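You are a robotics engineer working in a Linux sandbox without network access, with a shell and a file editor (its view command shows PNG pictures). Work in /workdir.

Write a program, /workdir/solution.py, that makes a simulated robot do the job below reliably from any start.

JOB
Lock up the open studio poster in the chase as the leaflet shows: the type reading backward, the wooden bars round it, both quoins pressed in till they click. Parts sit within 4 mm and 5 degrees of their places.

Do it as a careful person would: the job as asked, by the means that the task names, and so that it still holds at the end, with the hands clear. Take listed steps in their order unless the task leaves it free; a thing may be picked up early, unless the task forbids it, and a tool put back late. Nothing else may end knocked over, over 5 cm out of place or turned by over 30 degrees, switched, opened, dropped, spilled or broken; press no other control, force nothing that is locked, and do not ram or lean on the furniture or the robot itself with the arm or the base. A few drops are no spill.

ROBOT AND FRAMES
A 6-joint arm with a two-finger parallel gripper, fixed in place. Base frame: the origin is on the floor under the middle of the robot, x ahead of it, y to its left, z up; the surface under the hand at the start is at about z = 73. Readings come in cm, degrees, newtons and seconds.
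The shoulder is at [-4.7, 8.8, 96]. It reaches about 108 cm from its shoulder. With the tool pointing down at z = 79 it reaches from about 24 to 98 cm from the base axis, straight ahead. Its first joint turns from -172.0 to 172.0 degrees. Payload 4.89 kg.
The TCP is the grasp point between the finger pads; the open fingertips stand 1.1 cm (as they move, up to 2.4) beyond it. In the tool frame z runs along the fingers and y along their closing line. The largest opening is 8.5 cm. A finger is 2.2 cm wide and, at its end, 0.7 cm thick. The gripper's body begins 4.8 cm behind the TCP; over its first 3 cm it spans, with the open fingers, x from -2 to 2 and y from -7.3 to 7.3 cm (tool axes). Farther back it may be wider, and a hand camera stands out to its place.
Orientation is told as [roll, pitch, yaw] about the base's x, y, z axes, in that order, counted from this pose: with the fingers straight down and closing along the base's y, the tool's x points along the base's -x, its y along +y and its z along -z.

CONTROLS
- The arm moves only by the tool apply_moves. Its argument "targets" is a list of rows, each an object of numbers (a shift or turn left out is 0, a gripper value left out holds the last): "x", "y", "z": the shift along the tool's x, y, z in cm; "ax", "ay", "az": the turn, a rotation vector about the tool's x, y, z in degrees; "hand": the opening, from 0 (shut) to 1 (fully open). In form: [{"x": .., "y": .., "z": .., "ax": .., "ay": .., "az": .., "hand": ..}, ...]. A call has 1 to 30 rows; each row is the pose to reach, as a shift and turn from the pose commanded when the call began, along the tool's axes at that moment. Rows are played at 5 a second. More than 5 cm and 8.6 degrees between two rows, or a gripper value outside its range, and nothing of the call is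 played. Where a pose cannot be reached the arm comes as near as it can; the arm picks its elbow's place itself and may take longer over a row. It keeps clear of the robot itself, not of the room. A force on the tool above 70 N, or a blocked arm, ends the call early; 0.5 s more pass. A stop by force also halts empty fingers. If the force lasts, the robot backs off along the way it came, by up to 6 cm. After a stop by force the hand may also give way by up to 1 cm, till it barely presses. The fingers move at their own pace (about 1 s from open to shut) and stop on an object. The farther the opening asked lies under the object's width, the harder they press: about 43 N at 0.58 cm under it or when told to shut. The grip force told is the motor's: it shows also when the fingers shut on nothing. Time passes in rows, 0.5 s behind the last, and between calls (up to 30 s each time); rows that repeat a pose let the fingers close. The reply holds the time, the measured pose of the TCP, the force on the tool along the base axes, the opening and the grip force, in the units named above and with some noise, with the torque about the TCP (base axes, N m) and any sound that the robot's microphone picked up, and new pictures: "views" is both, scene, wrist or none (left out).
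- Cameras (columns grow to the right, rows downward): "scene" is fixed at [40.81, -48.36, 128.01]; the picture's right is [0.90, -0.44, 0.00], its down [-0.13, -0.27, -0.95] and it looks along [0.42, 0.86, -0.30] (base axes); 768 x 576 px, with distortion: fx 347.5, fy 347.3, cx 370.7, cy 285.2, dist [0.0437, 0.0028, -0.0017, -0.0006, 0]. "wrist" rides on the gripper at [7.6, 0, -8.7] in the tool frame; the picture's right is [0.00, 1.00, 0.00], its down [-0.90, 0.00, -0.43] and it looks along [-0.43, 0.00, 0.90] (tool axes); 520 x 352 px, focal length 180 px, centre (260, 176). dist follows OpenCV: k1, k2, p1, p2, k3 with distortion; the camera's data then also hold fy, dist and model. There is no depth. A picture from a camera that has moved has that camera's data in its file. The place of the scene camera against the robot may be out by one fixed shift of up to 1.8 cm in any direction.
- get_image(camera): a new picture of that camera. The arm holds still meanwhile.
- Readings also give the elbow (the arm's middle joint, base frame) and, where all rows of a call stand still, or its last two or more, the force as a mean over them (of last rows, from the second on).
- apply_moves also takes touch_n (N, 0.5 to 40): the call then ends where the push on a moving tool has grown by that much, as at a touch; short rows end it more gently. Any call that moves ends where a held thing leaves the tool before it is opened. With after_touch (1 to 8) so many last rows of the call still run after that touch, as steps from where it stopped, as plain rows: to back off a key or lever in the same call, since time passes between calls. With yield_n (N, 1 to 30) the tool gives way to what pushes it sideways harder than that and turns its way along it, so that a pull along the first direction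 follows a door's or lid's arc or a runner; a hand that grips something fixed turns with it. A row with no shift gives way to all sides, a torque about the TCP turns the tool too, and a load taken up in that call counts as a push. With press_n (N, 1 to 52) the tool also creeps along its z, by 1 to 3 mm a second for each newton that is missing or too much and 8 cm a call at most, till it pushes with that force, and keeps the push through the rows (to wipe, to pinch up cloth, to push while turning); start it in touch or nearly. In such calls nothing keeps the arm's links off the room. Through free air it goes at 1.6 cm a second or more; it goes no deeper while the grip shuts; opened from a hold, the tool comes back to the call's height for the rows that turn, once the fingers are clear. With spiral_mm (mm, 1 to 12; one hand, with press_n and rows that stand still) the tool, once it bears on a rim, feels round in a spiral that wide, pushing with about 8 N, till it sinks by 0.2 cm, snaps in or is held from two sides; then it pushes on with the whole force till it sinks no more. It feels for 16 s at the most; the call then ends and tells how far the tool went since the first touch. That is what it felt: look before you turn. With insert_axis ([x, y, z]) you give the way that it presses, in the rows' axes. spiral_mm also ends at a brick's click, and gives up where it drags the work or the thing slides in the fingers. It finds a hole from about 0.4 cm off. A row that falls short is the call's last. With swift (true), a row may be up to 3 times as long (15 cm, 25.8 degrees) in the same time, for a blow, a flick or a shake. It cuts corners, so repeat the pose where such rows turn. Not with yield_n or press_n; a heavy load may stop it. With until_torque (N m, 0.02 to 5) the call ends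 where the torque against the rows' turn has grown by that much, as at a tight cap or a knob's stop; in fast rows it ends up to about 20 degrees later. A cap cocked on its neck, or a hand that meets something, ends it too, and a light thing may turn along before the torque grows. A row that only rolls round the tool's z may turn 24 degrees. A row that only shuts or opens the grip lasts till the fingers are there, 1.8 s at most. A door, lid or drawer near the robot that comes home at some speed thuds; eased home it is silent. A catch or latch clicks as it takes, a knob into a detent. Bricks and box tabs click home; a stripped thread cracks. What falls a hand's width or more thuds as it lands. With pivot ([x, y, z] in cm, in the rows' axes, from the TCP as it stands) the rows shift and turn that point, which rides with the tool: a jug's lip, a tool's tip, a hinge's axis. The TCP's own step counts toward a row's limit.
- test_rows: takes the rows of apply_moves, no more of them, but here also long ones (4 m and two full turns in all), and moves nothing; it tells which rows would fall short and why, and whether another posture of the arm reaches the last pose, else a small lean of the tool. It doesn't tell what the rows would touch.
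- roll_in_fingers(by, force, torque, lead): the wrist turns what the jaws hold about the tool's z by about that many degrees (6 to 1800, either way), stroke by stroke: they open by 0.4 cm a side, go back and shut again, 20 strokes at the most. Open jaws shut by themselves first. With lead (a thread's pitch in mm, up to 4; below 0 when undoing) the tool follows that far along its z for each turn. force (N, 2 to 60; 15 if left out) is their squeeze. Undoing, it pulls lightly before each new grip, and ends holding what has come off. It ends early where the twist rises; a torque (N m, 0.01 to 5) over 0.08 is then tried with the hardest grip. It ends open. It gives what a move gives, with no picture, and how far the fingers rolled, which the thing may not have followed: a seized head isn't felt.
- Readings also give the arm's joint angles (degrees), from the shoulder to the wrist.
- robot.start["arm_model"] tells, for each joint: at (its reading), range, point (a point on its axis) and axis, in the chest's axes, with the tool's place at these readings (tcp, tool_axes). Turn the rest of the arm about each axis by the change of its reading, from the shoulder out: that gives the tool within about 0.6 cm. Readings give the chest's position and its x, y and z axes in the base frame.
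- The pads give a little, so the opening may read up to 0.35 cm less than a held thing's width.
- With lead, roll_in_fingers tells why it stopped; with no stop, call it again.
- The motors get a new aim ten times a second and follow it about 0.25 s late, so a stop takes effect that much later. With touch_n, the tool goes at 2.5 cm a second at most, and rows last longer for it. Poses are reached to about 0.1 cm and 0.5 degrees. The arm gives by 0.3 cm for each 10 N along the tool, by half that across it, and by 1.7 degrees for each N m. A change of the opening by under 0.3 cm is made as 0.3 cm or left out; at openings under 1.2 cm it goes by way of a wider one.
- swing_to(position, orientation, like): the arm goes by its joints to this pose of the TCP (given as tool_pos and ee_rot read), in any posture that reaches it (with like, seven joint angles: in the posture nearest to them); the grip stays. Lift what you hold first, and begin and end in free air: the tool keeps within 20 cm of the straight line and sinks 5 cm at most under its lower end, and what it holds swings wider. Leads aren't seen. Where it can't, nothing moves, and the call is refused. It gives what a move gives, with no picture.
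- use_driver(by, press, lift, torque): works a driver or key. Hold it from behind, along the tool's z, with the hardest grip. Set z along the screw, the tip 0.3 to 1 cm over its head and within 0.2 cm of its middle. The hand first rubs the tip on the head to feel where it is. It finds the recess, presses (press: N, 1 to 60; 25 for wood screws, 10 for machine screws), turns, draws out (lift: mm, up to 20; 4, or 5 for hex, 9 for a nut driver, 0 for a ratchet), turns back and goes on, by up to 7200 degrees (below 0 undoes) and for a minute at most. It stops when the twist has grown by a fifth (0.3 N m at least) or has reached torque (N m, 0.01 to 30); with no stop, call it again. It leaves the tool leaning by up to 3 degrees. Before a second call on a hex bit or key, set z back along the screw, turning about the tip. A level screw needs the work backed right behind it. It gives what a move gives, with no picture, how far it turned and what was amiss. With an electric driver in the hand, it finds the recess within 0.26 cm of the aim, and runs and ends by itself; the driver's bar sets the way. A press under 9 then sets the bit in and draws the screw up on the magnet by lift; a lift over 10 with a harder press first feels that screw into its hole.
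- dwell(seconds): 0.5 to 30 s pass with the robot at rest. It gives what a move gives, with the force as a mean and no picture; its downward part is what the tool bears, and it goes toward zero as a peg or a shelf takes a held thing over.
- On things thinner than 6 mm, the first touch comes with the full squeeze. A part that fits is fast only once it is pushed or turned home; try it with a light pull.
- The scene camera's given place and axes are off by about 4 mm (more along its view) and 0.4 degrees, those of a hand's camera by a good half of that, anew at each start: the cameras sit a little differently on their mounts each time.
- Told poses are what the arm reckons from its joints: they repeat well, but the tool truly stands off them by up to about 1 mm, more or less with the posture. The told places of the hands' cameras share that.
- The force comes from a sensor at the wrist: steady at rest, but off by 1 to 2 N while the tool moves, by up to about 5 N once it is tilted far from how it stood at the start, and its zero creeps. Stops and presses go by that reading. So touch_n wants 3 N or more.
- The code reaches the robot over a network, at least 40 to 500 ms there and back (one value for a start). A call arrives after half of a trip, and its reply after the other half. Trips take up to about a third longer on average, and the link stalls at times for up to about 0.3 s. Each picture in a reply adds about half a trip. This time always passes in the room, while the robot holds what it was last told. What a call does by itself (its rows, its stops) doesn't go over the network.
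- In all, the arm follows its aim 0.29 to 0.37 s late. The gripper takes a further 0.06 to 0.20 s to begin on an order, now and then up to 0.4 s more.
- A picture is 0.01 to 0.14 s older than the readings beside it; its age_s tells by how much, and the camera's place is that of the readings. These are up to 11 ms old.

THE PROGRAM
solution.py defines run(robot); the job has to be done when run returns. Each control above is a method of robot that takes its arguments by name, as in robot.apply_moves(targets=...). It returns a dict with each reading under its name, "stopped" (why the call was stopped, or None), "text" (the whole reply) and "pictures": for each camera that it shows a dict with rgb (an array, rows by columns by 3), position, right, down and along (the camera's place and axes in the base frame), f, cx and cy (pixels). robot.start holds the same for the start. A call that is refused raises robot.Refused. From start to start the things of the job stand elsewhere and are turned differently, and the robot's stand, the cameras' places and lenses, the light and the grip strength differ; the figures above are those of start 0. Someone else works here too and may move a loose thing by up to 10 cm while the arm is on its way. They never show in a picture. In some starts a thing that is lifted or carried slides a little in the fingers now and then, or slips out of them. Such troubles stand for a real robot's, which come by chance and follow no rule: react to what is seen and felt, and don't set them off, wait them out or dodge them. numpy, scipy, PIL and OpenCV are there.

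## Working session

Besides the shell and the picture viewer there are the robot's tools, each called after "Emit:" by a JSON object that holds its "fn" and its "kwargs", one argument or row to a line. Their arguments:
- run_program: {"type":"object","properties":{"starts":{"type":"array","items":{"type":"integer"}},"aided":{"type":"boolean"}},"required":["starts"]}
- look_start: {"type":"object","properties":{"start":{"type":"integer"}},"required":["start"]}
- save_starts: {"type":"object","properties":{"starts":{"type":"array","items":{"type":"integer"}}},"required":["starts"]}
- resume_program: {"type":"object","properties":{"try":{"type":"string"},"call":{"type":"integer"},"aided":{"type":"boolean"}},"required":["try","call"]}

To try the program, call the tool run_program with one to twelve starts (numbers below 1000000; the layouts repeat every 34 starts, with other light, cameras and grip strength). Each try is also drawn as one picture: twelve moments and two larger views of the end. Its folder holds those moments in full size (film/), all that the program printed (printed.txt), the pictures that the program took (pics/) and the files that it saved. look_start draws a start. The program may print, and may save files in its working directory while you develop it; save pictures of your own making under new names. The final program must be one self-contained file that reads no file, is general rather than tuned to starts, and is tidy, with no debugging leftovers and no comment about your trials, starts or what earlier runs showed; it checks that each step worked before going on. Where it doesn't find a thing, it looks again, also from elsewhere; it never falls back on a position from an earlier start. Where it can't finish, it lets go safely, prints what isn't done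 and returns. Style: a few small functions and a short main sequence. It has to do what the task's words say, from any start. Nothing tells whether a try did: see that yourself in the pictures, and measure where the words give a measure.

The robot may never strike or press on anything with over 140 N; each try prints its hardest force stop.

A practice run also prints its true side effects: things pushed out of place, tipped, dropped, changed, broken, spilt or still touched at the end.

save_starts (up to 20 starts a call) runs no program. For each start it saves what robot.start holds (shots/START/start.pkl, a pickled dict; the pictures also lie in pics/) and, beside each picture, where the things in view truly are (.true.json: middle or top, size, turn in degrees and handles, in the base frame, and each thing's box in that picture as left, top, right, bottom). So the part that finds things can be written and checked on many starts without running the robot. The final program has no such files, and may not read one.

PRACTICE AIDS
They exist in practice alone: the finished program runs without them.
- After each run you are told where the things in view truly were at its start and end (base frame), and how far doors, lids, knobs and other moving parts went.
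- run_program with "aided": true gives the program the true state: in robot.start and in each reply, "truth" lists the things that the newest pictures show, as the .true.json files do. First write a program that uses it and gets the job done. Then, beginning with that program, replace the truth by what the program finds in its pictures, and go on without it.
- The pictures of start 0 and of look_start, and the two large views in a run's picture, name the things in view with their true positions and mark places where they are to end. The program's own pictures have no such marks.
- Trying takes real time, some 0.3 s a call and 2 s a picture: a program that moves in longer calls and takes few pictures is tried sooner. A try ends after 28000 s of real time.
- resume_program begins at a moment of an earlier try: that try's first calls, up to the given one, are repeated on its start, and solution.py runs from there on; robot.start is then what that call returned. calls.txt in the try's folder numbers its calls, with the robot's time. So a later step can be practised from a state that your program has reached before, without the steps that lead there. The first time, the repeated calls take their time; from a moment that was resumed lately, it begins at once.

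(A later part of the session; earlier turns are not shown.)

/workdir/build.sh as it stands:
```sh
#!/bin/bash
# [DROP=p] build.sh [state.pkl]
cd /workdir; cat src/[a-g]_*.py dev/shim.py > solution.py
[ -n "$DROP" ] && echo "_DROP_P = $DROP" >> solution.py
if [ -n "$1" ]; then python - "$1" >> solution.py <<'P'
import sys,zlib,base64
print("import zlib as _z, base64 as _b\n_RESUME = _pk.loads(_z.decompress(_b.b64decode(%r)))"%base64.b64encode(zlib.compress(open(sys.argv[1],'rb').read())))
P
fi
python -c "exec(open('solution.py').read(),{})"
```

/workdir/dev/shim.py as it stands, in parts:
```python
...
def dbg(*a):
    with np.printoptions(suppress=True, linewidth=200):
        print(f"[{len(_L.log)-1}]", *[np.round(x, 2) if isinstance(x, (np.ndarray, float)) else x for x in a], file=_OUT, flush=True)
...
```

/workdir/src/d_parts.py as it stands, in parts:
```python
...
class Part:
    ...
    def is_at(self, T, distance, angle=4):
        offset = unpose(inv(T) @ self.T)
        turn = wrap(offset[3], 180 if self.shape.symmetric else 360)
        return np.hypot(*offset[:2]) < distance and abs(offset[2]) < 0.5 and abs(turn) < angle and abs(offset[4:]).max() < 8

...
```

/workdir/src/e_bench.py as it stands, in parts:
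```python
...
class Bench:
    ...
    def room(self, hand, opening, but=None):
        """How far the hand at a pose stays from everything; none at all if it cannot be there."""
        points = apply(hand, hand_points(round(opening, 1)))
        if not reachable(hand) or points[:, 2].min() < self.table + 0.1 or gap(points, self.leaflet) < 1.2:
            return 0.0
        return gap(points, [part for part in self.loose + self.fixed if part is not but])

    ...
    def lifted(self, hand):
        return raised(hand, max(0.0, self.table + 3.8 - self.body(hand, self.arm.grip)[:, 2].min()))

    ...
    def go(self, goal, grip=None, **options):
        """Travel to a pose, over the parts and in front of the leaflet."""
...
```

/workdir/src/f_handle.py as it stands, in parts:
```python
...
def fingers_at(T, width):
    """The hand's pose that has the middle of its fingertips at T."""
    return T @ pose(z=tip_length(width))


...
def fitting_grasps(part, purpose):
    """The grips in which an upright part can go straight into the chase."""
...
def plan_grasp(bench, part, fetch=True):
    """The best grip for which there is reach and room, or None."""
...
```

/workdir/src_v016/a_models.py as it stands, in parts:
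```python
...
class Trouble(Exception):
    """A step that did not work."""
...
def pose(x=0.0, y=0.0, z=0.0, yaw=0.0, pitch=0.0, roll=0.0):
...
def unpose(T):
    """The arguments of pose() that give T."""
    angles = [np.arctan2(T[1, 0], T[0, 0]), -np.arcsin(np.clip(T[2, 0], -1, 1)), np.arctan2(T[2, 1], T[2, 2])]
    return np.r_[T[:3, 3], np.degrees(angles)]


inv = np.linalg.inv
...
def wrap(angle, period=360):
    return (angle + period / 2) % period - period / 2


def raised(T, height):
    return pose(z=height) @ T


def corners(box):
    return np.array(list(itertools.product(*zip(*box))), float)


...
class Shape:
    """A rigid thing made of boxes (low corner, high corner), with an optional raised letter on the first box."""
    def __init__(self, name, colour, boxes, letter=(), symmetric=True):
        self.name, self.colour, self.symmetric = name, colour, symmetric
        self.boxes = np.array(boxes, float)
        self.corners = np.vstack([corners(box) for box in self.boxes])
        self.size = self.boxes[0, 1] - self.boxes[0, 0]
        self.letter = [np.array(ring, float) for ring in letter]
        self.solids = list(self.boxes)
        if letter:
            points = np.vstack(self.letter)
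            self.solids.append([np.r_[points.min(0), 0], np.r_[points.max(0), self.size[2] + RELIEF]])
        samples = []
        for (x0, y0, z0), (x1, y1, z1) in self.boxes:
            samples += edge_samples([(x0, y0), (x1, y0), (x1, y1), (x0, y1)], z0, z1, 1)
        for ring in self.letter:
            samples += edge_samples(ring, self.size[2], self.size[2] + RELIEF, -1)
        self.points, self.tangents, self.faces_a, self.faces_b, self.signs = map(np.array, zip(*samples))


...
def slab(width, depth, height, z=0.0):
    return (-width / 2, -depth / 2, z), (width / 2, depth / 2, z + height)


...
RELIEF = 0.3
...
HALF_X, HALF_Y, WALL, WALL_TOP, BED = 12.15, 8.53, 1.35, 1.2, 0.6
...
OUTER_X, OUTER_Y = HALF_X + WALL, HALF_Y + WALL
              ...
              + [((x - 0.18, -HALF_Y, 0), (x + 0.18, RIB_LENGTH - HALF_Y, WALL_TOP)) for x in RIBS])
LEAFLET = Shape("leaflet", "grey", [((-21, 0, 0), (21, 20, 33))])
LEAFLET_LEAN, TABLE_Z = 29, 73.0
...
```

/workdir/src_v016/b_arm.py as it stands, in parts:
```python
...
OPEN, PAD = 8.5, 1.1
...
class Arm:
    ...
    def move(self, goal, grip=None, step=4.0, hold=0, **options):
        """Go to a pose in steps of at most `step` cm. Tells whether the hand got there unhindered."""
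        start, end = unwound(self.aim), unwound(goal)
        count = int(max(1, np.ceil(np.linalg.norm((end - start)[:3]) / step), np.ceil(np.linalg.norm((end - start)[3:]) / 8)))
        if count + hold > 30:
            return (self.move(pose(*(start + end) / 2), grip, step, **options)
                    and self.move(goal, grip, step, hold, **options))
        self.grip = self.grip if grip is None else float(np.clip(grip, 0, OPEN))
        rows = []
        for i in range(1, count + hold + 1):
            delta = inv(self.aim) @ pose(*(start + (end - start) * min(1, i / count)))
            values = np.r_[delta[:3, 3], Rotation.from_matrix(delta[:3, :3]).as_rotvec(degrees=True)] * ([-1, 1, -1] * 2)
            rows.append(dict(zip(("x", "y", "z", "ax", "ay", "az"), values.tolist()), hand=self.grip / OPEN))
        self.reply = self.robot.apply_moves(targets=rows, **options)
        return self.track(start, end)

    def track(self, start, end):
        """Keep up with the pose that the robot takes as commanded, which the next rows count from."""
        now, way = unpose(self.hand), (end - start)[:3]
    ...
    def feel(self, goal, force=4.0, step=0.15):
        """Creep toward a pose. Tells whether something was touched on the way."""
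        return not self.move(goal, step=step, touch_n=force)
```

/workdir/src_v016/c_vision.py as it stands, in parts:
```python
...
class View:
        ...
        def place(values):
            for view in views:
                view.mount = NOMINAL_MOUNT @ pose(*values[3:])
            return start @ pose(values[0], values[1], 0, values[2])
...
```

```bash
cd /workdir && cat src/f_handle.py src/g_main.py dev/shim.py
```

```text
# ---------------------------------------------------------------- taking and putting down

class Grasp:
    """A way to take a part: the hand's pose, the width held, the opening to come with, and what it is good for."""

    def __init__(self, hand, width, purpose, cost):
        self.hand, self.width, self.purpose, self.cost = hand, width, purpose, cost
        self.opening = width + 1.2

    def backed(self, distance):
        return self.hand @ pose(z=distance)


def fingers_at(T, width):
    """The hand's pose that has the middle of its fingertips at T."""
    return T @ pose(z=tip_length(width))


def side_frames(part):
    """Frames in the middle of a part's lowest face, one toward each side, each with the part's size along its axes."""
    axes, frame = part.T[:3, :3].T, np.eye(4)
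    k = abs(axes[:, 2]).argmax()
    up = axes[k] * np.sign(axes[k, 2])
    frame[:3, :3] = np.c_[axes[k - 1], np.cross(up, axes[k - 1]), up]
    for turned in (frame @ pose(yaw=turn) for turn in (0, 90, 180, 270)):
        local = apply(inv(turned), part.corners)
        if np.ptp(local[:, 1]) < 7:
            yield turned @ pose(*(local.min(0) + local.max(0))[:2] / 2, local[:, 2].min()), np.ptp(local, axis=0)


def fitting_grasps(part, purpose):
    """The grips in which an upright part can go straight into the chase."""
    shape = part.shape
    if shape is QUOIN:
        width, tip = 3.6, pose(z=1.68, yaw=90)
    elif shape is STICK:
        width, tip = 1.6, pose(x=1.46, z=1.0)
    else:
        width, tip = shape.size[1], pose(z=1.2 if shape.letter else 0.6 if shape is REGLET else 1.0)
    return [Grasp(fingers_at(part.T @ pose(yaw=turn) @ tip, width), width, purpose, 0) for turn in (0, 180) if part.T[2, 2] > 0.7]


def righting_grasps(part):
    """The grips in which tilting the hand rolls a part over by a quarter turn, toward standing upright."""
    return [Grasp(fingers_at(frame @ pose(length / 2 - 1.17, 0, height / 2 - 0.18, pitch=-25), width), width, "right", 0)
            for frame, (length, width, height) in side_frames(part) if -frame[:3, 0] @ part.T[:3, 2] > part.T[2, 2] + 0.5]


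def fetching_grasps(part):
    """Grips, also leaning and shallow ones, that do to carry a part to a handier spot."""
    grasps = []
    for frame, (length, width, height) in side_frames(part):
        for slide, pitch, roll in itertools.product((0, -4, 4, -7.5, 7.5) if length > 10 else (0,), range(-30, 51, 10), (0, -12, 12)):
            lowest = 0.4 + PAD * np.sin(np.radians(abs(pitch))) + width * abs(roll) / 90
            for z in np.arange(lowest, max(lowest + 0.1, height - 0.25), 0.43):
                tip = pose(slide - 0.4 * np.sin(np.radians(pitch)), 0, z, 0, pitch, roll)
                cost = 10 + abs(pitch) / 10 + abs(slide) + abs(roll) / 2 + 3 * (z - lowest)
                grasps.append(Grasp(fingers_at(frame @ tip, width), width, "fetch", cost))
    return grasps


def plan_grasp(bench, part, fetch=True):
    """The best grip for which there is reach and room, or None."""
    grasps = fitting_grasps(part, "fit") + righting_grasps(part) if part.lies_on(bench.table) else fitting_grasps(part, "fetch")
    grasps += fetching_grasps(part) if fetch else []
    for grasp in grasps:
        grasp.cost += abs(wrap(unpose(grasp.hand)[3] - bearing(part.middle))) / 200
        grasp.cost += 20 * sum(np.linalg.norm(grasp.hand[:3, 3] - point) < 0.4 for point in bench.thwarted)
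    for grasp in sorted(grasps, key=lambda grasp: grasp.cost):
        if reachable(grasp.hand) and reachable(bench.lifted(grasp.hand)) and bench.room(grasp.backed(7), OPEN, part) > 0.3:
            for grasp.opening, needed in ((grasp.width + 1.4, 0.3), (grasp.width + 0.6, 0.06)):
                if all(bench.room(grasp.backed(d), grasp.opening, part) > needed for d in (0, 1.5, 3)):
                    return grasp


def confirm(bench, part, grasp):
    """Hover over a part and look. Returns it as it now shows with a fresh grasp, if that is much the same as before."""
    must_read = part.shape.letter and grasp.purpose == "fit"
    view, seen = (bench.picture(grasp.backed(7)), []) if part.examined and not must_read else bench.look(grasp.backed(7))
    bench.loose = [other for other in bench.loose if other is not part]
    if not must_read and not any(map(part.overlaps, seen)) and fit_lying([view], part) > 0.4:
        seen = [part]
        bench.loose.append(part)
    elif part.examined and not any(other.shape is part.shape for other in seen):
        bench.examine(part.shape, part.middle, 11)
    for found in (found for found in seen if found.shape is part.shape):
        fresh = plan_grasp(bench, found)
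        if fresh and abs(fresh.hand - grasp.hand)[:3, 3].max() < 1.5 and abs(fresh.hand - grasp.hand)[:3, :3].max() < 0.2:
            return found, fresh
    dbg("not confirmed", part.shape.name, [(p.shape.name, *unpose(inv(bench.chase) @ p.T)[[0, 1, 3, 5]].round(1).tolist()) for p in seen if np.linalg.norm(p.middle - grasp.hand[:3, 3]) < 15])


def approach(bench, shape):
    """Get the hand over a part of this shape, first of all one that has fallen. Returns the part and its grasp."""
    def effort(plan):
        part, grasp = plan
        return grasp.cost + np.linalg.norm(part.middle - bench.arm.aim[:3, 3]) / 10 + 100 * part.lies_on(bench.table) - 40 * part.examined
    searches = [lambda: bench.survey(25), lambda: bench.examine(shape, bench.chase[:3, 3], 17), lambda: bench.survey(-25), bench.survey]
    for _ in range(14):
        plans = [(part, plan_grasp(bench, part)) for part in bench.loose if part.shape is shape]
        part, grasp = min((plan for plan in plans if plan[1]), key=effort, default=(None, None))
        if part is None and not searches:
            break
        if part is None:
            searches.pop(0)()
        elif shape is QUOIN and not part.examined:
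            bench.loose.remove(part)
            bench.examine(shape, part.middle, 10)
        elif confirmed := confirm(bench, part, grasp):
            return confirmed
    raise Trouble(f"no {shape.name} was found within reach")


def grab(bench, part, grasp):
    """Close the fingers on a part and lift it."""
    arm = bench.arm
    dbg("grab", part.shape.name, grasp.purpose, unpose(inv(bench.chase) @ grasp.hand), truth_error(part))
    bench.loose.remove(part)
    bench.thwarted.append(grasp.hand[:3, 3])
    if not (arm.move(grasp.backed(2.6), grasp.opening, hold=3) and arm.move(grasp.hand, step=0.4, hold=1, touch_n=6)):
        arm.move(grasp.backed(3))
        raise Trouble(f"the fingers met something on their way to the {part.shape.name}")
    arm.set_grip(grasp.width - 0.7)
    if not -0.45 < arm.opening - grasp.width < 0.2:
        dbg("opening", arm.opening)
        arm.set_grip(grasp.opening)
        raise Trouble(f"the fingers missed the {part.shape.name}")
    bench.held, bench.width, bench.thwarted = Part(part.shape, inv(grasp.hand) @ part.T), grasp.width, []
    if not arm.move(bench.lifted(grasp.hand), step=1.5):
        raise Trouble(f"the {part.shape.name} did not come up")


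def check_hold(bench, hand):
    """Carry the held part to a pose and see there how it sits in the fingers: as it was taken, or slid down them."""
    held, view = bench.held, bench.picture(hand, None)

    def fit(axis, start):
        part = Part(held.shape, None)
        share = fit_part([view], part, lambda v: view.hand @ pose(y=v[1], yaw=v[2], **{axis: start + v[0]}) @ held.T,
                         [0.5, 0.03, 0.2], (7, 4, 2, 2), imaging=contrast)
        return share, inv(view.hand) @ part.T @ inv(held.T)
    share, shift = fit("x", 0)
    slid_share, slide = max(fit("z", 0), fit("z", -0.6), key=lambda result: result[0])
    dbg("hold", float(share), unpose(shift)[[0, 1, 3]], float(slid_share), unpose(slide)[1:4], bench.arm.opening)
    if bench.arm.opening < bench.width - 0.5:
        raise Trouble(f"the {held.shape.name} is no longer in the fingers")
    if slid_share > max(0.4, share - 0.03) and -0.9 < slide[2, 3] < -0.2:
        held.T = slide @ held.T
    elif share > 0.4 and abs(shift[0, 3]) < 0.22:
        held.T = pose(*unpose(shift) / 2) @ held.T
    else:
        raise Trouble(f"the {held.shape.name} has shifted in the fingers")


def release(bench):
    """Open the fingers a little and rise."""
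    arm = bench.arm
    arm.set_grip(bench.width + 0.5)
    bench.held = None
    arm.move(arm.aim @ pose(z=2.5), step=1)


def free_spots(bench, shape):
    """Points on the table with bare table all round, the handiest first."""
    grid = plan_grid(bench.chase @ pose(z=-BED), 60, 40, 0.5)
    room = cv2.distanceTransform(bench.bare, cv2.DIST_L2, 3) / 2
    handy = (abs(np.linalg.norm(grid[..., :2] - BASE_AXIS, axis=2) - 63) < 17) & (room > 3)
    handy[1::2], handy[:, 1::2] = False, False
    cost = np.linalg.norm(grid[handy] - bench.arm.aim[:3, 3], axis=1) - 8 * np.minimum(room[handy], shape.size[0] / 2 + 4)
    return grid[handy][np.argsort(cost)][::3]


def on_bare_table(bench, part):
    cells = apply(inv(bench.chase), apply(part.T, lattice(part.shape.boxes[0] + [[-1, -1, 0], [1, 1, 0]], 1)))[:, :2]
    return sample(bench.bare, ((cells + [60, 40]) * 2)[None]).min() > 0


def set_aside(bench, righting):
    """Put the held part on the table, stood up if asked, where the grip that it needs next has room."""
    arm, held = bench.arm, bench.held
    attitude = unpose(arm.aim @ pose(pitch=90 * righting) @ held.T)[4:]
    lying = resting(held.shape, *90 * np.round(attitude[::-1] / 90))
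    for spot, turn in itertools.product(free_spots(bench, held.shape)[:80], range(0, 360, 30)):
        part = Part(held.shape, pose(*spot, unpose(bench.chase)[3] + turn) @ lying)
        hand = part.T @ inv(held.T)
        hand = hand @ pose(z=-tip_length(bench.width)) @ pose(pitch=-max(0, unpose(hand)[4] - 60)) @ pose(z=tip_length(bench.width))
        hand = raised(hand, bench.table + 0.12 - bench.body(hand, bench.width)[:, 2].min())
        if (abs(wrap(unpose(hand)[3] - bearing(spot))) < 130 and on_bare_table(bench, part)
                and min(bench.room(hand, bench.width + 1), bench.room(bench.lifted(hand), OPEN)) > 0.6 and plan_grasp(bench, part, False)):
            break
    else:
        raise Trouble(f"there is no room to put the {held.shape.name} down")
    dbg("aside", unpose(inv(bench.chase) @ hand))
    bench.go(bench.lifted(hand))
    arm.move(raised(hand, 1), step=1.5)
    arm.feel(hand, step=0.25)
    release(bench)
    bench.loose.append(part)


def recover(bench, shape):
    """After a mishap with a part, put it down if it is still held, or else see where it now lies."""
    arm = bench.arm
    arm.move(arm.aim, hold=2)
    if bench.held and arm.opening > bench.width - 0.5:
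        return set_aside(bench, False)
    bench.held, point = None, apply(arm.aim, [0, 0, -3])
    arm.move(raised(bench.lifted(arm.aim), 2))
    bench.examine(shape, point, 12)


def take(bench, shape):
    """Get a part into the hand, in the grip that puts it into the chase."""
    for _ in range(5):
        part, grasp = approach(bench, shape)
        grab(bench, part, grasp)
        if grasp.purpose == "fit":
            return
        set_aside(bench, grasp.purpose == "right")
    raise Trouble(f"the {shape.name} could not be brought into a fitting grip")


def lower(bench, hand):
    """Lower the held part toward a pose of the hand, as far as the fingers have room, trying beside it if it meets an edge."""
    arm = bench.arm
    drop = next((h for h in np.arange(0.03, 2, 0.03) if bench.room(raised(hand, h), bench.width + 0.5) > 0.08), 2)
    arm.move(raised(hand, 2.4 + drop / 2), hold=1)
    for x, y in ((0, 0), (0, -0.1), (0, 0.1), (0.07, -0.05), (-0.07, 0.05), (-0.07, -0.05), (0.07, 0.05), (0, -0.2), (0, 0.2)):
        nudged = bench.shifted(hand, x, y)
        if x or y:
            arm.move(raised(nudged, arm.hand[2, 3] - hand[2, 3] + 0.5), hold=1)
        blocked = arm.feel(raised(nudged, drop)) and arm.hand[2, 3] - hand[2, 3] > max(0.7, drop + 0.1)
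        dbg("lay", float(drop), blocked, unpose(inv(hand) @ arm.hand), arm.reply["force"])
        if arm.opening < bench.width - 0.5:
            break
        if not blocked:
            return
    raise Trouble(f"the {bench.held.shape.name} does not go into its place")


def lay(bench, place):
    """Put the held part into its place in the chase. A side stick goes in end first and is slid up to the wall."""
    shape = bench.held.shape
    places = [place @ pose(yaw=turn) for turn in ((0, 180) if shape.symmetric else (0,))]
    target = min(places, key=lambda T: abs(wrap(unpose(T @ inv(bench.held.T))[3] - unpose(bench.chase)[3] - 80)))
    check_hold(bench, raised(target @ inv(bench.held.T), 3.4))
    lower(bench, target @ inv(bench.held.T) @ (pose(x=0.2, pitch=-4.5) if shape is STICK else pose()))
    if shape is STICK:
        met = bench.arm.feel(bench.shifted(bench.arm.aim, 0, -0.75), force=5, step=0.1)
        dbg("slide", met, unpose(inv(place) @ bench.arm.hand @ bench.held.T), bench.arm.reply["force"])
    release(bench)


def push(bench, x, y, heading, travel, height, opening):
    """Push with the narrow sides of the fingers along a heading in the chase, so far and up to the point (x, y)."""
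    end = fingers_at(bench.chase @ pose(x, y, height, heading) @ pose(x=-PAD), opening)
    start, arm = end @ pose(x=-travel), bench.arm
    bench.go(raised(start, 2.9 - height), opening, hold=2)
    if arm.feel(start, step=0.4):
        raise Trouble("the fingers found no room to push")
    met = arm.feel(end, force=9, step=0.2)
    dbg("push", x, y, heading, met, unpose(inv(end) @ arm.hand)[:3], arm.reply["force"])
    arm.move(arm.aim @ pose(x=-0.4), hold=1)


def tap(bench, part, x, y):
    """Touch the top of a part with the shut fingers. Returns how much higher it stands than it should."""
    top = apply(part.T, [x, y, part.shape.corners[:, 2].max()])
    top = fingers_at(pose(*top, unpose(bench.arm.aim)[3]), 0)
    bench.go(raised(top, 2.2), 0, hold=3)
    bench.arm.feel(raised(top, -0.7))
    dbg("top", unpose(inv(top) @ bench.arm.hand)[:3], bench.arm.reply["force"])
    return bench.arm.hand[2, 3] - top[2, 3]


# ---------------------------------------------------------------- the job

LINE, SHIFT, PLAY, LEAD = 20.8, 0.2, 0.12, 0.18
TOP_BAR_Y, UPPER_Y, REGLET_Y, LOWER_Y, BOTTOM_BAR_Y = HALF_Y - np.array([1.0, 4.5, 7.6, 10.7, 14.2])
PUSH_UP = (0, BOTTOM_BAR_Y - 1 + 0.15, 90, 1.1, WALL_TOP + 0.1, OPEN)


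def shows_in_place(view, part):
    seen = Part(part.shape, part.T)
    share = fit_lying([view], seen, wanted=part.shape.signs < 0 if part.shape.letter else True)
    dbg_if(share < 0.6 or not seen.is_at(part.T, 0.17, 1.5), "laid", float(share), unpose(inv(part.T) @ seen.T)[[0, 1, 3]], part.shape.name)
    return share > 0.4 and seen.is_at(part.T, 0.35)


def seen_seated(bench, part):
    return shows_in_place(bench.picture(raised(bench.arm.aim, 3), OPEN), part)


def felt_seated(bench, stick):
    outward = np.sign(apply(inv(stick.T), bench.chase[:3, 3])[1]) * -0.45
    return abs(tap(bench, stick, 1.46, outward)) < 0.3


def pressed_home(bench, quoin):
    """Press a quoin down till it clicks."""
    arm = bench.arm
    if not -0.2 < tap(bench, quoin, 0, 0) < 0.45:
        return False
    floor = arm.aim[2, 3] - 2.5
    while not arm.reply.get("heard") and arm.reply["force"][2] < 52 and arm.aim[2, 3] > floor:
        arm.move(raised(arm.aim, -0.25), hold=2)
    dbg("press", arm.reply["force"], arm.reply.get("heard"))
    clicked = bool(arm.reply.get("heard"))
    arm.move(raised(arm.hand, 2))
    return clicked


def put_in(bench, shape, x, y, yaw=0, seated=seen_seated):
    """Bring a part of this shape to a place in the chase, taking it up again till it sits there."""
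    part = Part(shape, bench.chase @ pose(x, y, 0, yaw))
    for _ in range(6):
        try:
            there = [other for other in bench.loose if other.shape is shape and other.is_at(part.T, 0.35)]
            if there:
                bench.go(bench.lifted(fitting_grasps(part, "fit")[0].hand), OPEN)
                bench.loose.remove(there[0])
            else:
                take(bench, shape)
                lay(bench, part.T)
            if seated(bench, part):
                bench.fixed.append(part)
                return part
            dbg("TROUBLE not seated", shape.name)
            bench.examine(shape, part.middle, 6)
        except Trouble as trouble:
            dbg("TROUBLE", trouble, (bench.arm.reply["stopped"] or "")[:60])
            recover(bench, shape)
    raise Trouble(f"the {shape.name} could not be put in")


def type_in_place(bench):
    """Look whether every block that is set stands where it should, from a second side if need be."""
    doubtful = [part for part in bench.fixed if part.shape.letter]
    for view in bench.pictures((apply(bench.chase, [0, -1.5, 0]), 20, unpose(bench.chase)[3] + turn) for turn in (90, 20, 160)):
        doubtful = [part for part in doubtful if not shows_in_place(view, part)]
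        if not doubtful:
            return True
    return False


def close_up(bench, *pushes):
    """Push the parts together till the type shows where it should then be."""
    for _ in range(3):
        for arguments in pushes:
            push(bench, *arguments)
        if type_in_place(bench):
            return
    raise Trouble("the type does not close up")


def shift(bench, parts, x, y):
    for part in parts:
        part.T = bench.shifted(part.T, x, y)


def set_top_bar(bench):
    put_in(bench, BAR, SHIFT, TOP_BAR_Y - PLAY)


def set_line(bench, shapes, y):
    """Lay the blocks with room between them for the fingers' width, then push them together from both ends."""
    widths = np.array([shape.size[0] for shape in shapes])
    places = SHIFT + np.cumsum(widths) - (widths + LINE) / 2
    slack = np.cumsum(np.maximum(PLAY, PLAY + PAD + 0.1 - widths / 2))
    slack -= (slack[0] + slack[-1]) / 2
    parts = [put_in(bench, shape, x, y) for shape, x in zip(shapes, places + slack)]
    for part, x in zip(parts, slack):
        shift(bench, [part], -x, 0)
    close_up(bench, *[(SHIFT + side * LINE / 2, y, heading, slack[-1] + 0.55, WALL_TOP + 0.12, 1.5) for side, heading in ((-1, 0), (1, 180))])
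    return parts


def set_upper_line(bench):
    set_line(bench, UPPER_LINE, UPPER_Y - PLAY - LEAD)


def set_reglet(bench):
    reglet = put_in(bench, REGLET, SHIFT, REGLET_Y - 2)
    shift(bench, [reglet], 0, 2)
    shift(bench, bench.fixed[1:-1], 0, PLAY)
    shift(bench, bench.fixed[2:-1], 0, LEAD)
    close_up(bench, (0, REGLET_Y - 0.6 + 0.05, 90, 2.8, 0.25, OPEN))


def set_lower_line(bench):
    set_line(bench, LOWER_LINE, LOWER_Y - LEAD)


def set_bottom_bar(bench):
    bar = put_in(bench, BAR, SHIFT, BOTTOM_BAR_Y - 0.33)
    shift(bench, [bar], 0, 0.33)
    shift(bench, bench.fixed[-7:-1], 0, LEAD)
    close_up(bench, PUSH_UP)


def set_sticks(bench):
    put_in(bench, STICK, -(HALF_X + LINE / 2 - SHIFT) / 2, 0, 90, felt_seated)
    shift(bench, bench.fixed[1:-1], 1.6 + LINE / 2 - HALF_X - SHIFT, 0)
    close_up(bench, *[(1.6 + LINE - HALF_X - 0.05, y, 180, 0.9, WALL_TOP + 0.1, 4.4) for y in (UPPER_Y, LOWER_Y)])
    put_in(bench, STICK, HALF_X - 0.95, 0, 90, felt_seated)
    close_up(bench, PUSH_UP)


def set_quoins(bench):
    for x in (-6, 6):
        put_in(bench, QUOIN, x, (BOTTOM_BAR_Y - 1 - HALF_Y) / 2, 0, pressed_home)


def check_forme(bench):
    if not type_in_place(bench):
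        raise Trouble("the type has shifted")


def let_go(bench):
    """Put down what the hand holds and raise the hand clear."""
    arm = bench.arm
    if bench.held:
        try:
            set_aside(bench, False)
        except Trouble:
            arm.feel(raised(arm.aim, -8), step=0.4)
            release(bench)
    arm.move(raised(arm.aim, 6))


STEPS = [find_chase, find_leaflet, Bench.survey, set_top_bar, set_upper_line, set_reglet, set_lower_line, set_bottom_bar, set_sticks,
         set_quoins, check_forme]


def run(robot):
    bench = Bench(robot)
    for step in dbg_steps(bench, STEPS):
        try:
            step(bench)
        except Trouble as trouble:
            let_go(bench)
            print(f"Stopped: {trouble}. Not done:", ", ".join(left.__name__.replace("_", " ") for left in STEPS[STEPS.index(step):]))
            return
    print("The forme is locked up.")


# ================= DEV SHIM
import pickle as _pk, time as _tm, traceback as _tb
class _Log:
    def __init__(s, r):
        s._r = r; s.start = r.start; s.Refused = r.Refused; s.log = [("start", {}, r.start)]
    def __getattr__(s, name):
        def call(**kw):
            if _open_last[0]:
                kw["targets"][-1]["hand"] = _open_last[0]; _open_last[0] = False
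            o = getattr(s._r, name)(**kw); s.log.append((name, kw, o)); return o
        return call
def dbg(*a):
    with np.printoptions(suppress=True, linewidth=200):
        print(f"[{len(_L.log)-1}]", *[np.round(x, 2) if isinstance(x, (np.ndarray, float)) else x for x in a], file=_OUT, flush=True)
_run = run
def run(robot):
    global _L, _OUT
    _OUT = open('dbg.txt', 'w')
    _L = _Log(robot); t = _tm.process_time()
    try:
        _run(_L)
    except Exception:
        print(_tb.format_exc()[-500:]); _OUT.write(_tb.format_exc())
    finally:
        _pk.dump([(n, k, {a: b for a, b in o.items()}) for n, k, o in _L.log], open("log.pkl", "wb"))
        _OUT.close(); print("cpu", round(_tm.process_time() - t))
def truth_error(part):
    tr = _L.log[-1][2].get("truth") or []
    if not tr: return ""
    t = min(tr, key=lambda t: np.hypot(*(np.array(t["centre"][:2]) - part.middle[:2])))
    d = np.array(t["centre"][:2]) - part.middle[:2]
    if np.hypot(*d) > 2: return ""
    return "T(%.2f %.2f %.1f tilt %s z %.1f)" % (*d, wrap(t["yaw"] - unpose(part.T)[3], 180 if part.shape.symmetric else 360), t["tilt"], t["foot_top_z"][0])
_ALL = SHAPES + [CHASE, LEAFLET]
_KEPT = []
def dbg_keep(tag, view, shape, T):
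    _KEPT.append((tag, len(_L.log) - 1, _ALL.index(shape), np.array(T)))
    _pk.dump(_KEPT, open("kept.pkl", "wb"))
def dbg_steps(bench, steps):
    first = 0
    if _RESUME:
        first, st = _RESUME
        for k, v in st.items():
            setattr(bench, k, [Part(_ALL[i], np.array(T)) for i, T in v] if k in ("loose", "fixed", "leaflet") else v)
        bench.arm.grip = bench.arm.opening
    for i, step in list(enumerate(steps))[first:]:
        st = {k: [(_ALL.index(p.shape), p.T) for p in v] if k in ("loose", "fixed", "leaflet") else v for k, v in vars(bench).items() if k != "arm"}
        _pk.dump((i, st), open(f"state{i}.pkl", "wb"))
        dbg("STEP", i, step.__name__)
        yield step
_RESUME = None
def dbg_if(c, *a):
    if c: dbg(*a)
_DROP_P = 0
_dropped, _open_last, _rng = set(), [False], [None]
_check_hold = check_hold
def check_hold(bench, hand):
    arm = bench.arm
    if _rng[0] is None: _rng[0] = np.random.default_rng(int(abs(bench.chase[0, 3] * 1000 + bench.white[0] * 1e5)) + len(_L.log))
    rng, key = _rng[0], len(bench.fixed)
    if key not in _dropped:
        _dropped.add(key)
        if rng.random() < _DROP_P:
            a, b = unwound(bench.lifted(arm.aim)), unwound(bench.lifted(hand))
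            way = [pose(*(a + (b - a) * f)) for f in np.linspace(0.05, 1, 60)]
            way = [h for h in way if np.all(abs(apply(inv(bench.chase), h[:3, 3])[:2]) < [OUTER_X + 1.5, OUTER_Y + 1.5])]
            if way and bench.passes([pose(*a), pose(*b)]):
                _open_last[0] = (bench.width + 0.8) / OPEN
                goal = way[rng.integers(len(way))]
                arm.move(goal)
                dbg("NOTE drop", bench.held.shape.name, unpose(inv(bench.chase) @ goal @ bench.held.T)[:4].round(1))
                raise Trouble("induced drop")
    _check_hold(bench, hand)
```

```bash
cd /workdir && python - <<'P'
import re
def sub(f,a,b):
    s=open(f).read(); assert s.count(a)==1,(f,a,s.count(a)); open(f,'w').write(s.replace(a,b))
f='src/a_models.py'
sub(f,'''        self.corners = np.vstack([corners(box) for box in self.boxes])
        self.size''','''        self.size''')
sub(f,'''self.size[2] + RELIEF]])
        samples = []''','''self.size[2] + RELIEF]])
        self.corners = np.vstack([corners(box) for box in self.solids])
        samples = []''')
sub(f,'''LEAFLET = Shape(''','''CHASE.solids.append(slab(2 * OUTER_X, 2 * OUTER_Y, BED, z=-BED))
LEAFLET = Shape(''')
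f='src/f_handle.py'
sub(f,'''max(lowest + 0.1, height - 0.25)''','''max(lowest + 0.1, height - 0.25 - RELIEF * bool(part.shape.letter))''')
P
grep -n "corners" src/*.py | grep -v "^src/a_models" ; cat dev/rep.py; ls runs | tail -30
```

```text
src/c_vision.py:48:        return cv2.convexHull(self.project(apply(T, corners(box))).astype(np.float32))[:, 0]
src/d_parts.py:22:    def corners(self):
src/d_parts.py:23:        return apply(self.T, self.shape.corners)
src/d_parts.py:30:        return abs(self.corners[:, 2].min() - level) < 0.01 and abs(self.T[2, :3]).max() > 0.9999
src/d_parts.py:38:        outline = cv2.convexHull(self.corners[:, :2].astype(np.float32))
src/d_parts.py:49:        local = apply(inv(part.T), points[points[:, 2] < part.corners[:, 2].max() + 3])
src/d_parts.py:88:    points = apply(pose(roll=roll, pitch=pitch), shape.corners)
src/d_parts.py:103:            cv2.fillConvexPoly(body, cv2.convexHull(pixels(corners(box))), 1)
src/d_parts.py:226:        tops = [apply(part.T, corners(box)) for part in others for box in part.shape.solids]
src/d_parts.py:235:        points = poses[:, :3] @ np.insert(np.vstack([skin(self.shape)[0][::2], self.shape.corners]), 3, 1, 1).T
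src/e_bench.py:29:            points = np.vstack([points, apply(self.held.T, self.held.shape.corners)])
src/e_bench.py:97:            uv = view.project(apply(part.T, part.shape.corners.mean(0) + np.array([[-0.3], [0], [0.3]]) * part.shape.size * [1, 0, 0]))
src/f_handle.py:28:        local = apply(inv(turned), part.corners)
src/f_handle.py:270:    top = apply(part.T, [x, y, part.shape.corners[:, 2].max()])
from off import *
import re
for run in sys.argv[1:]:
    L=log(run); print('==',run,len(L),'calls',open(run+'/printed.txt').read().strip().replace('\n',' | ')[:200])
    last=''; nl=0
    for l in open(run+'/dbg.txt'):
        w=l.split()
        if len(w)<2: continue
        if w[1]=='grab': last=' '.join(w[2:4])
        nums=[float(x) for x in re.findall(r'-?\d+\.\d*',l)]
        show=w[1] in('TROUBLE','not','FINAL','NOTE','laid') or not l.startswith('[') or 'False\n' in l and w[1]=='detour'
        if w[1]=='survey': show=w[2]!='19'; l=l.replace("'",'').replace(',','')
        if w[1]=='top': show=not -0.1<nums[2]<0.3
        if w[1]=='press': show='snap' not in l
        if w[1]=='examine': show=w[2]!='quoin' or len(nums)<6 or abs(nums[4])>0.1 or abs(nums[5])%90>0.1
        if w[1]=='hold': show=nums[0]<0.5 or abs(nums[1])>0.16 or (nums[6]<-0.2 and nums[4]>nums[0]-0.03)
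        if w[1]=='lay': show=w[3]=='True' or nums[0]>1.45; l=' '.join(l.split('] [')[0].split())
        if w[1]=='push': show='True' in l
        if w[1]=='grab' and ('right' in w[2:6] and 'quoin' not in l): show=True
        if 'induced' in l: show=False
        if show: print(' '.join(l.split()).replace(', ',' ').replace("'",'')[:170], '<'+last+'>' if w[1] in('hold','lay') else '')
    for i,(n,k,o) in enumerate(L):
        if o.get('heard') and o['heard']!='snap': print('  heard',i,o['heard'])
        if 'out of reach' in o['text']: print('  reach',i)
009_start0
010_start0
011_start1
012_start11
012_start2
012_start3
012_start4
012_start5
013_start11
013_start3
013_start4
013_start5
014_start11
014_start3
014_start4
014_start5
015_start10
015_start5
015_start6
015_start7
015_start8
015_start9
016_start12
016_start13
016_start14
016_start6
017_start12
017_start13
017_start15
017_start6
```

```bash
cd /workdir && python - <<'P'
def sub(f,a,b):
    s=open(f).read(); assert s.count(a)==1,(f,a,s.count(a)); open(f,'w').write(s.replace(a,b))
f='src/f_handle.py'
sub(f,'''def push(bench, x, y,''','''def draw(bench, part, place):
    """Press on a part that lies on the bed, too close to others to be gripped, and draw it to its place."""
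    arm, opening = bench.arm, np.clip(part.shape.size[0] - 2, 0, 7)
    motion = pose(*place[:2, 3], 0, wrap(unpose(inv(part.T) @ place)[3], 180)) @ pose(*-part.T[:2, 3])
    hands = [fingers_at(part.T @ pose(0, y, part.shape.corners[:, 2].max(), yaw), opening) for y in (0, -0.5, 0.5) for yaw in (90, -90)]
    hand = max(hands, key=lambda hand: min(0.3, bench.room(hand, opening, part), bench.room(motion @ hand, opening, part)))
    bench.go(raised(hand, 2.2), opening, hold=3)
    if arm.feel(raised(hand, -0.7), force=6):
        arm.move(motion @ arm.aim, step=0.1, hold=2)
    dbg("NOTE draw", unpose(inv(hand) @ arm.hand), arm.reply["force"], unpose(inv(place) @ part.T))


def push(bench, x, y,''')
f='src/g_main.py'
sub(f,'''            there = [other for other in bench.loose if other.shape is shape and other.is_at(part.T, 0.35)]
            if there:
                bench.go(bench.lifted(fitting_grasps(part, "fit")[0].hand), OPEN)
                bench.loose.remove(there[0])
            else:
''','''            near = next((other for other in bench.loose if other.shape is shape and other.is_at(part.T, 4, 20)), None)
            if near and (near.is_at(part.T, 0.35) or not plan_grasp(bench, near)):
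                bench.loose.remove(near)
                if not near.is_at(part.T, 0.35):
                    draw(bench, near, part.T)
                bench.go(bench.lifted(fitting_grasps(part, "fit")[0].hand), OPEN)
            else:
''')
f='src/b_arm.py'
sub(f,'''        self.reply = self.robot.apply_moves(targets=rows, **options)
''','''        try:
            self.reply = self.robot.apply_moves(targets=rows, **options)
        except self.robot.Refused as refusal:
            raise Trouble(f"the robot refused a move ({refusal})") from refusal
''')
P
grep -n -A12 "STEP 7" runs/017_start12/dbg.txt | cut -c1-200; grep -n "STEP\|drop" runs/017_start13/dbg.txt | head; sed -n 1,30p runs/017_start13/dbg.txt | cut -c1-170 | tail -18
```

```text
106:[343] STEP 7 set_bottom_bar
107-[344] grab furniture bar fit [18.5  -3.86  2.82 92.63 -0.    0.  ] T(0.01 0.06 0.4 tilt 0 z 73.0)
108-[349] NOTE drop furniture bar [ 0.8 -5.9  3.4  3. ]
109-[349] TROUBLE induced drop 
110-[354] fits [(0.84, 0.83, [57.2, 33.6, 73.7, 134.9, -0.0, -0.0]), (0.84, 0.83, [57.2, 33.6, 73.7, 134.9, -0.0, -0.0]), (0.77, 0.82, [57.1, 33.6, 73.8, -45.2, 0.0, 0.0])]
111-[354] examine furniture bar [[1.2, -5.8, 0.1, 179.9, -0.0, -0.0]] T(0.04 0.01 0.1 tilt 0 z 73.6)
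112-[362] survey 5 ['fur', 'quo', 'quo', 'sid', 'sid']
113-[365] fits [(0.0, 0.0, [72.7, 48.6, 101.9, 12.5, -0.0, -0.0]), (0.0, 0.0, [72.7, 48.6, 101.9, -167.5, 0.0, 0.0]), (0.0, 0.0, [72.7, 48.6, 101.9, 12.5, -0.0, -0.0])]
114-[365] examine furniture bar [] None
115-[373] survey 5 ['fur', 'quo', 'quo', 'sid', 'sid']
116-[381] survey 5 ['fur', 'quo', 'quo', 'sid', 'sid']
117-[381] TROUBLE no furniture bar was found within reach 
118-[386] fits [(0.65, -0.05, [52.1, 36.9, 76.9, -8.9, 65.3, -87.4]), (0.1, -0.18, [66.1, 23.7, 83.4, 95.8, -90.0, -46.8]), (0.1, -0.18, [66.1, 23.7, 83.4, 95.8, -90.0, -46.8])]
1:[0] STEP 0 find_chase
3:[13] STEP 1 find_leaflet
5:[14] STEP 2 survey
7:[22] STEP 3 set_top_bar
11:[33] STEP 4 set_upper_line
13:[39] NOTE drop star [-11.    3.1   3.4  10. ]
14:[39] TROUBLE induced drop 
[39] NOTE drop star [-11.    3.1   3.4  10. ]
[39] TROUBLE induced drop 
[44] fits [(0.74, 0.74, [41.5, 55.1, 75.1, -74.0, -89.1, -139.3]), (0.74, 0.74, [41.5, 55.1, 75.1, -74.5, -89.1, -138.8]), (0.74, 0.74, [41.5, 55.1, 75.1, -76.8, -89.0, -
[44] examine star [[-10.1, 3.3, 1.5, -29.0, -89.1, -139.3]] T(0.19 -0.13 -21.0 tilt 90 z 73.6)
[45] grab star fetch [ -9.08   3.43   2.84 101.9   -0.6    0.69] T(0.18 -0.09 -21.2 tilt 90 z 73.6)
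[48] opening 2.3
[49] TROUBLE the fingers missed the star 
[54] fits [(0.72, 0.69, [41.4, 55.1, 75.1, -80.4, 88.6, -47.0]), (0.72, 0.69, [41.4, 55.1, 75.1, 100.4, -88.6, 46.2]), (0.72, 0.69, [41.4, 55.1, 75.1, -81.3, 88.5, -47.9]
[54] examine star [[-10.2, 3.2, 1.5, -35.4, 88.6, -47.0]] T(0.18 -0.08 -5.6 tilt 90 z 73.6)
[55] grab star fetch [ -9.3    3.79   3.01 101.24  11.06  -1.01] T(0.15 -0.05 -5.4 tilt 90 z 73.6)
[58] opening 2.3
[59] TROUBLE the fingers missed the star 
[64] fits [(0.77, 0.69, [41.3, 55.2, 75.1, 152.5, -88.9, -5.9]), (0.77, 0.69, [41.3, 55.2, 75.1, -27.1, 88.9, 6.3]), (0.77, 0.69, [41.3, 55.2, 75.1, 152.6, -88.9, -6.0])]
[64] examine star [[-10.3, 3.2, 1.5, -162.5, -88.9, -5.9]] T(0.16 -0.11 -60.5 tilt 90 z 73.6)
[65] grab star fetch [ -9.24   3.07   2.99 101.68 -10.11  -1.1 ] T(0.11 -0.11 -60.4 tilt 90 z 73.6)
[68] opening 2.3
[69] TROUBLE the fingers missed the star 
[74] fits [(0.77, 0.68, [41.2, 55.2, 75.1, 136.4, -88.9, 10.1]), (0.76, 0.68, [41.2, 55.2, 75.1, 137.8, -88.9, 8.8]), (0.76, 0.68, [41.2, 55.2, 75.1, 138.4, -88.9, 8.2])]
```

```bash
cd /workdir && ./build.sh runs/017_start12/state7.pkl && tail -2 solution.py | cut -c1-80
```

```text
import zlib as _z, base64 as _b
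_RESUME = _pk.loads(_z.decompress(_b.b64decode(b'eJztmglsFFUcxndLl1JEsdKAxohC1HA
```

Emit:
{"fn": "resume_program", "kwargs": {
  "try": "017_start12",
  "call": 349,
  "aided": true
}}

```text
start 12: the program ran to its end; ended at 1106 s after 79 calls; force stops 0; side effects: none; picture: runs/018_start12/film.png
truly, at the start (base frame, cm): long furniture bar middle [70.8, 22.8, 73.8], turned 48.0 degrees; star type block middle [39.6, 43.3, 74.2], turned 44.0 degrees; letter o type block middle [45.2, 52.1, 74.2], turned 173.0 degrees; letter p type block middle [51.1, 78.5, 74.2], turned 89.0 degrees; letter e type block middle [32.7, 72.7, 74.2], turned 47.0 degrees; letter n type block middle [70.1, 53.7, 74.2], turned -57.0 degrees; star type block middle [47.9, 66.3, 74.2], turned 150.0 degrees; thin reglet middle [90.0, 37.2, 73.8], turned 41.0 degrees; letter s type block middle [43.8, 29.0, 74.2], turned 8.0 degrees; letter t type block middle [25.3, 50.4, 74.2], turned -40.0 degrees; letter u type block middle [23.9, 58.8, 74.2], turned 131.0 degrees; letter d type block middle [50.8, 59.3, 74.2], turned 120.0 degrees; letter i type block middle [33.6, 52.8, 74.2], turned -29.0 degrees; letter o type block middle [24.4, 75.5, 74.2], turned -102.0 degrees; long furniture bar middle [87.7, 20.2, 73.8], turned 52.0 degrees; side stick middle [81.1, -0.4, 73.8], turned -86.0 degrees
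truly, at the end (base frame, cm): long furniture bar middle [56.8, 33.8, 74.4], turned -45.0 degrees; star type block middle [57.2, 47.5, 74.8], turned -45.0 degrees; letter o type block middle [67.2, 37.5, 74.8], turned 135.0 degrees; letter p type block middle [64.6, 40.1, 74.8], turned -45.0 degrees; letter e type block middle [62.5, 42.2, 74.8], turned -45.0 degrees; letter n type block middle [59.8, 44.8, 74.8], turned 135.0 degrees; star type block middle [69.8, 34.9, 74.8], turned 135.0 degrees; thin reglet middle [61.3, 39.0, 74.4], turned -45.0 degrees; letter s type block middle [65.2, 30.7, 74.8], turned 135.0 degrees; letter t type block middle [62.7, 33.2, 74.8], turned -45.0 degrees; letter u type block middle [60.1, 35.8, 74.8], turned -45.0 degrees; letter d type block middle [57.3, 38.6, 74.8], turned -45.0 degrees; letter i type block middle [55.3, 40.6, 74.8], turned -45.0 degrees; letter o type block middle [53.1, 42.7, 74.8], turned 135.0 degrees; long furniture bar middle [65.9, 43.7, 74.4], turned -45.0 degrees; side stick middle [81.1, -0.4, 73.8], turned -86.0 degrees
Stopped: the furniture bar could not be put in. Not done: set bottom bar, set sticks, set quoins, check forme
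cpu 32
```

```bash
cd /workdir && cut -c1-220 runs/018_start12/dbg.txt | grep -v fits
```

```text
[0] STEP 7 set_bottom_bar
[1] not confirmed furniture bar [('quoin', 25.3, -8.8, -54.2, 90.0)]
[9] survey 4 ['quo', 'quo', 'sid', 'sid']
[12] examine furniture bar [[1.2, -5.8, 0.0, -0.1, -0.0, 0.0]] T(0.05 -0.01 0.2 tilt 0 z 73.6)
[20] survey 5 ['fur', 'quo', 'quo', 'sid', 'sid']
[28] survey 5 ['fur', 'quo', 'quo', 'sid', 'sid']
[28] TROUBLE no furniture bar was found within reach 
[33] examine furniture bar [] None
[36] NOTE draw [-0.18  0.9  -0.    0.28  0.1   0.  ] [-0.4, 0.2, 0.4] [ 0.96  0.15  0.   -0.13 -0.    0.  ]
[39] laid 0.98 [ 0.85  0.17 -0.03] furniture bar
[39] TROUBLE not seated furniture bar
[42] examine furniture bar [[1.1, -5.8, 0.1, -0.1, 0.0, 0.0]] T(-0.00 0.05 0.1 tilt 0 z 73.6)
[45] NOTE draw [-0.2   0.89 -0.07  0.01  0.    0.1 ] [-0.5, 0.7, 0.0] [ 0.9   0.15  0.06 -0.06  0.    0.  ]
[48] laid 0.91 [ 0.79  0.15 -0.07] furniture bar
[48] TROUBLE not seated furniture bar
[51] examine furniture bar [[1.0, -5.8, 0.0, 180.0, -0.0, 0.0]] T(0.04 0.01 0.1 tilt 0 z 73.6)
[54] NOTE draw [ 0.21 -0.86 -0.01  0.08  0.    0.1 ] [-0.7, 0.8, 0.4] [  0.85   0.15   0.   179.97  -0.     0.  ]
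[57] laid 0.91 [0.82 0.11 0.02] furniture bar
[57] TROUBLE not seated furniture bar
[60] examine furniture bar [[0.9, -5.9, 0.0, -0.0, -0.0, -0.0]] T(-0.01 0.04 0.1 tilt 0 z 73.6)
[63] NOTE draw [-0.1   0.68 -0.06 -0.03  0.2   0.  ] [-0.5, 0.7, 0.4] [ 0.69  0.1   0.04 -0.02 -0.   -0.  ]
[66] laid 0.92 [ 0.58  0.1  -0.04] furniture bar
[66] TROUBLE not seated furniture bar
[69] examine furniture bar [[0.8, -5.9, 0.0, 180.0, 0.0, -0.0]] T(0.03 0.01 0.1 tilt 0 z 73.6)
[72] NOTE draw [ 0.07 -0.62 -0.01  0.28  0.1  -0.1 ] [0.7, 0.9, 2.2] [  0.64   0.09   0.   179.97   0.    -0.  ]
[75] laid 0.98 [ 0.47  0.04 -0.1 ] furniture bar
[75] TROUBLE not seated furniture bar
[78] examine furniture bar [[0.7, -6.0, 0.0, 179.9, 0.0, 0.0]] T(0.05 -0.04 0.2 tilt 0 z 73.6)
```

```bash
cd /workdir && python - <<'P'
def sub(f,a,b):
    s=open(f).read(); assert s.count(a)==1,(f,a,s.count(a)); open(f,'w').write(s.replace(a,b))
f='src/f_handle.py'
sub(f,'''    if arm.feel(raised(hand, -0.7), force=6):
        arm.move(motion @ arm.aim, step=0.1, hold=2)
''','''    if arm.feel(raised(hand, -0.7)) and arm.move(raised(arm.hand, -0.3), hold=2):
        dbg("NOTE pressing", arm.reply["force"])
        arm.move(motion @ arm.aim, step=0.1, hold=2)
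''')
P
./build.sh runs/017_start12/state7.pkl
```

```text
(no output)
```

Emit:
{"fn": "resume_program", "kwargs": {
  "try": "017_start12",
  "call": 349,
  "aided": true
}}

```text
start 12: the program ran to its end; ended at 1329 s after 179 calls; force stops 0; side effects: none; picture: runs/019_start12/film.png
truly, at the start (base frame, cm): long furniture bar middle [70.8, 22.8, 73.8], turned 48.0 degrees; star type block middle [39.6, 43.3, 74.2], turned 44.0 degrees; letter o type block middle [45.2, 52.1, 74.2], turned 173.0 degrees; letter p type block middle [51.1, 78.5, 74.2], turned 89.0 degrees; letter e type block middle [32.7, 72.7, 74.2], turned 47.0 degrees; letter n type block middle [70.1, 53.7, 74.2], turned -57.0 degrees; star type block middle [47.9, 66.3, 74.2], turned 150.0 degrees; thin reglet middle [90.0, 37.2, 73.8], turned 41.0 degrees; letter s type block middle [43.8, 29.0, 74.2], turned 8.0 degrees; letter t type block middle [25.3, 50.4, 74.2], turned -40.0 degrees; letter u type block middle [23.9, 58.8, 74.2], turned 131.0 degrees; letter d type block middle [50.8, 59.3, 74.2], turned 120.0 degrees; letter i type block middle [33.6, 52.8, 74.2], turned -29.0 degrees; letter o type block middle [24.4, 75.5, 74.2], turned -102.0 degrees; long furniture bar middle [87.7, 20.2, 73.8], turned 52.0 degrees; side stick middle [81.1, -0.4, 73.8], turned -86.0 degrees
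truly, at the end (base frame, cm): long furniture bar middle [56.3, 34.6, 74.4], turned -45.0 degrees; star type block middle [56.9, 47.7, 74.8], turned -45.0 degrees; letter o type block middle [67.0, 37.7, 74.8], turned 135.0 degrees; letter p type block middle [64.4, 40.3, 74.8], turned -45.0 degrees; letter e type block middle [62.2, 42.4, 74.8], turned -45.0 degrees; letter n type block middle [59.6, 45.0, 74.8], turned 135.0 degrees; star type block middle [69.5, 35.1, 74.8], turned 135.0 degrees; thin reglet middle [61.0, 39.3, 74.4], turned -45.0 degrees; letter s type block middle [65.0, 30.9, 74.8], turned 135.0 degrees; letter t type block middle [62.5, 33.4, 74.8], turned -45.0 degrees; letter u type block middle [59.9, 36.0, 74.8], turned -45.0 degrees; letter d type block middle [57.1, 38.8, 74.8], turned -45.0 degrees; letter i type block middle [55.1, 40.8, 74.8], turned -45.0 degrees; letter o type block middle [53.0, 42.9, 74.8], turned 135.0 degrees; long furniture bar middle [65.7, 43.9, 74.4], turned -45.0 degrees; side stick middle [52.4, 46.5, 74.4], turned 45.0 degrees
The forme is locked up.
cpu 38
```

```bash
cd /workdir && cut -c1-220 runs/019_start12/dbg.txt | grep -v fits | head -30
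```

```text
[0] STEP 7 set_bottom_bar
[1] not confirmed furniture bar [('quoin', 25.3, -8.8, -54.2, 90.0)]
[9] survey 4 ['quo', 'quo', 'sid', 'sid']
[12] examine furniture bar [[1.2, -5.8, 0.0, 179.9, 0.0, 0.0]] T(0.05 0.01 0.1 tilt 0 z 73.6)
[20] survey 5 ['fur', 'quo', 'quo', 'sid', 'sid']
[28] survey 5 ['fur', 'quo', 'quo', 'sid', 'sid']
[28] TROUBLE no furniture bar was found within reach 
[33] examine furniture bar [] None
[37] NOTE pressing [-2.5, -0.2, 7.6]
[38] NOTE draw [ 0.08 -0.8  -0.04  0.03  0.    0.3 ] [1.1, -1.5, 6.6] [  0.98   0.15   0.   179.92   0.     0.  ]
[45] push 0 -6.52 90 False [-0.18 -0.03 -0.03] [-3.9, -4.0, 1.6]
[48] STEP 8 set_sticks
[49] grab side stick fit [ 43.22 -13.86   2.84 -40.57  -0.     0.  ] T(0.02 -0.04 -0.4 tilt 0 z 73.0)
[54] hold 0.88 [0.03 0.02 0.04] 0.87 [ 0.02 -0.05  0.04] 1.6
[56] lay 1.29 False [0.09 0.   1.31 0.27 0.3  0.02] [-0.3, 0.9, 1.4]
[57] slide True [ -0.14  -0.05   1.25 179.97   4.7    0.  ] [0.7, 0.8, 0.5]
[61] top [ 0.01  0.01 -0.05] [-0.7, 1.0, 1.6]
[66] push 10.2 4.03 180 False [-0.11 -0.01  0.02] [1.7, -2.0, -0.2]
[72] push 10.2 -2.17 180 False [-0.13  0.01  0.03] [1.8, -1.8, 0.1]
[75] laid 0.97 [ 0.02 -0.18  0.32] letter O
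[76] grab side stick fit [  46.06    3.31    2.84 -107.8    -0.      0.  ] 
[81] hold 0.84 [-0.02 -0.   -0.1 ] 0.84 [ 0.    0.07 -0.08] 1.6
[83] lay 1.29 False [ 0.05 -0.02  1.31  0.1   0.2   0.11] [-0.4, 0.5, 1.0]
[84] slide True [  -0.13   -0.05    1.22 -179.9     4.6    -0.  ] [-0.2, 1.0, 0.4]
[88] top [-0.04  0.03 -0.05] [-1.0, 0.3, 2.0]
[93] push 0 -6.52 90 False [-0.18  0.04 -0.03] [-2.8, -3.6, 1.3]
[96] STEP 9 set_quoins
[99] examine quoin [[5.1, -13.9, 0.2, -52.9, -0.0, 90.0]] 
[100] grab quoin right [  3.46 -15.08   1.9   37.4  -25.    -0.  ] 
[104] aside [ 14.19 -13.6    1.78 120.    60.    -0.  ]
```

```bash
cd /workdir && ./build.sh
```

```text
(no output)
```

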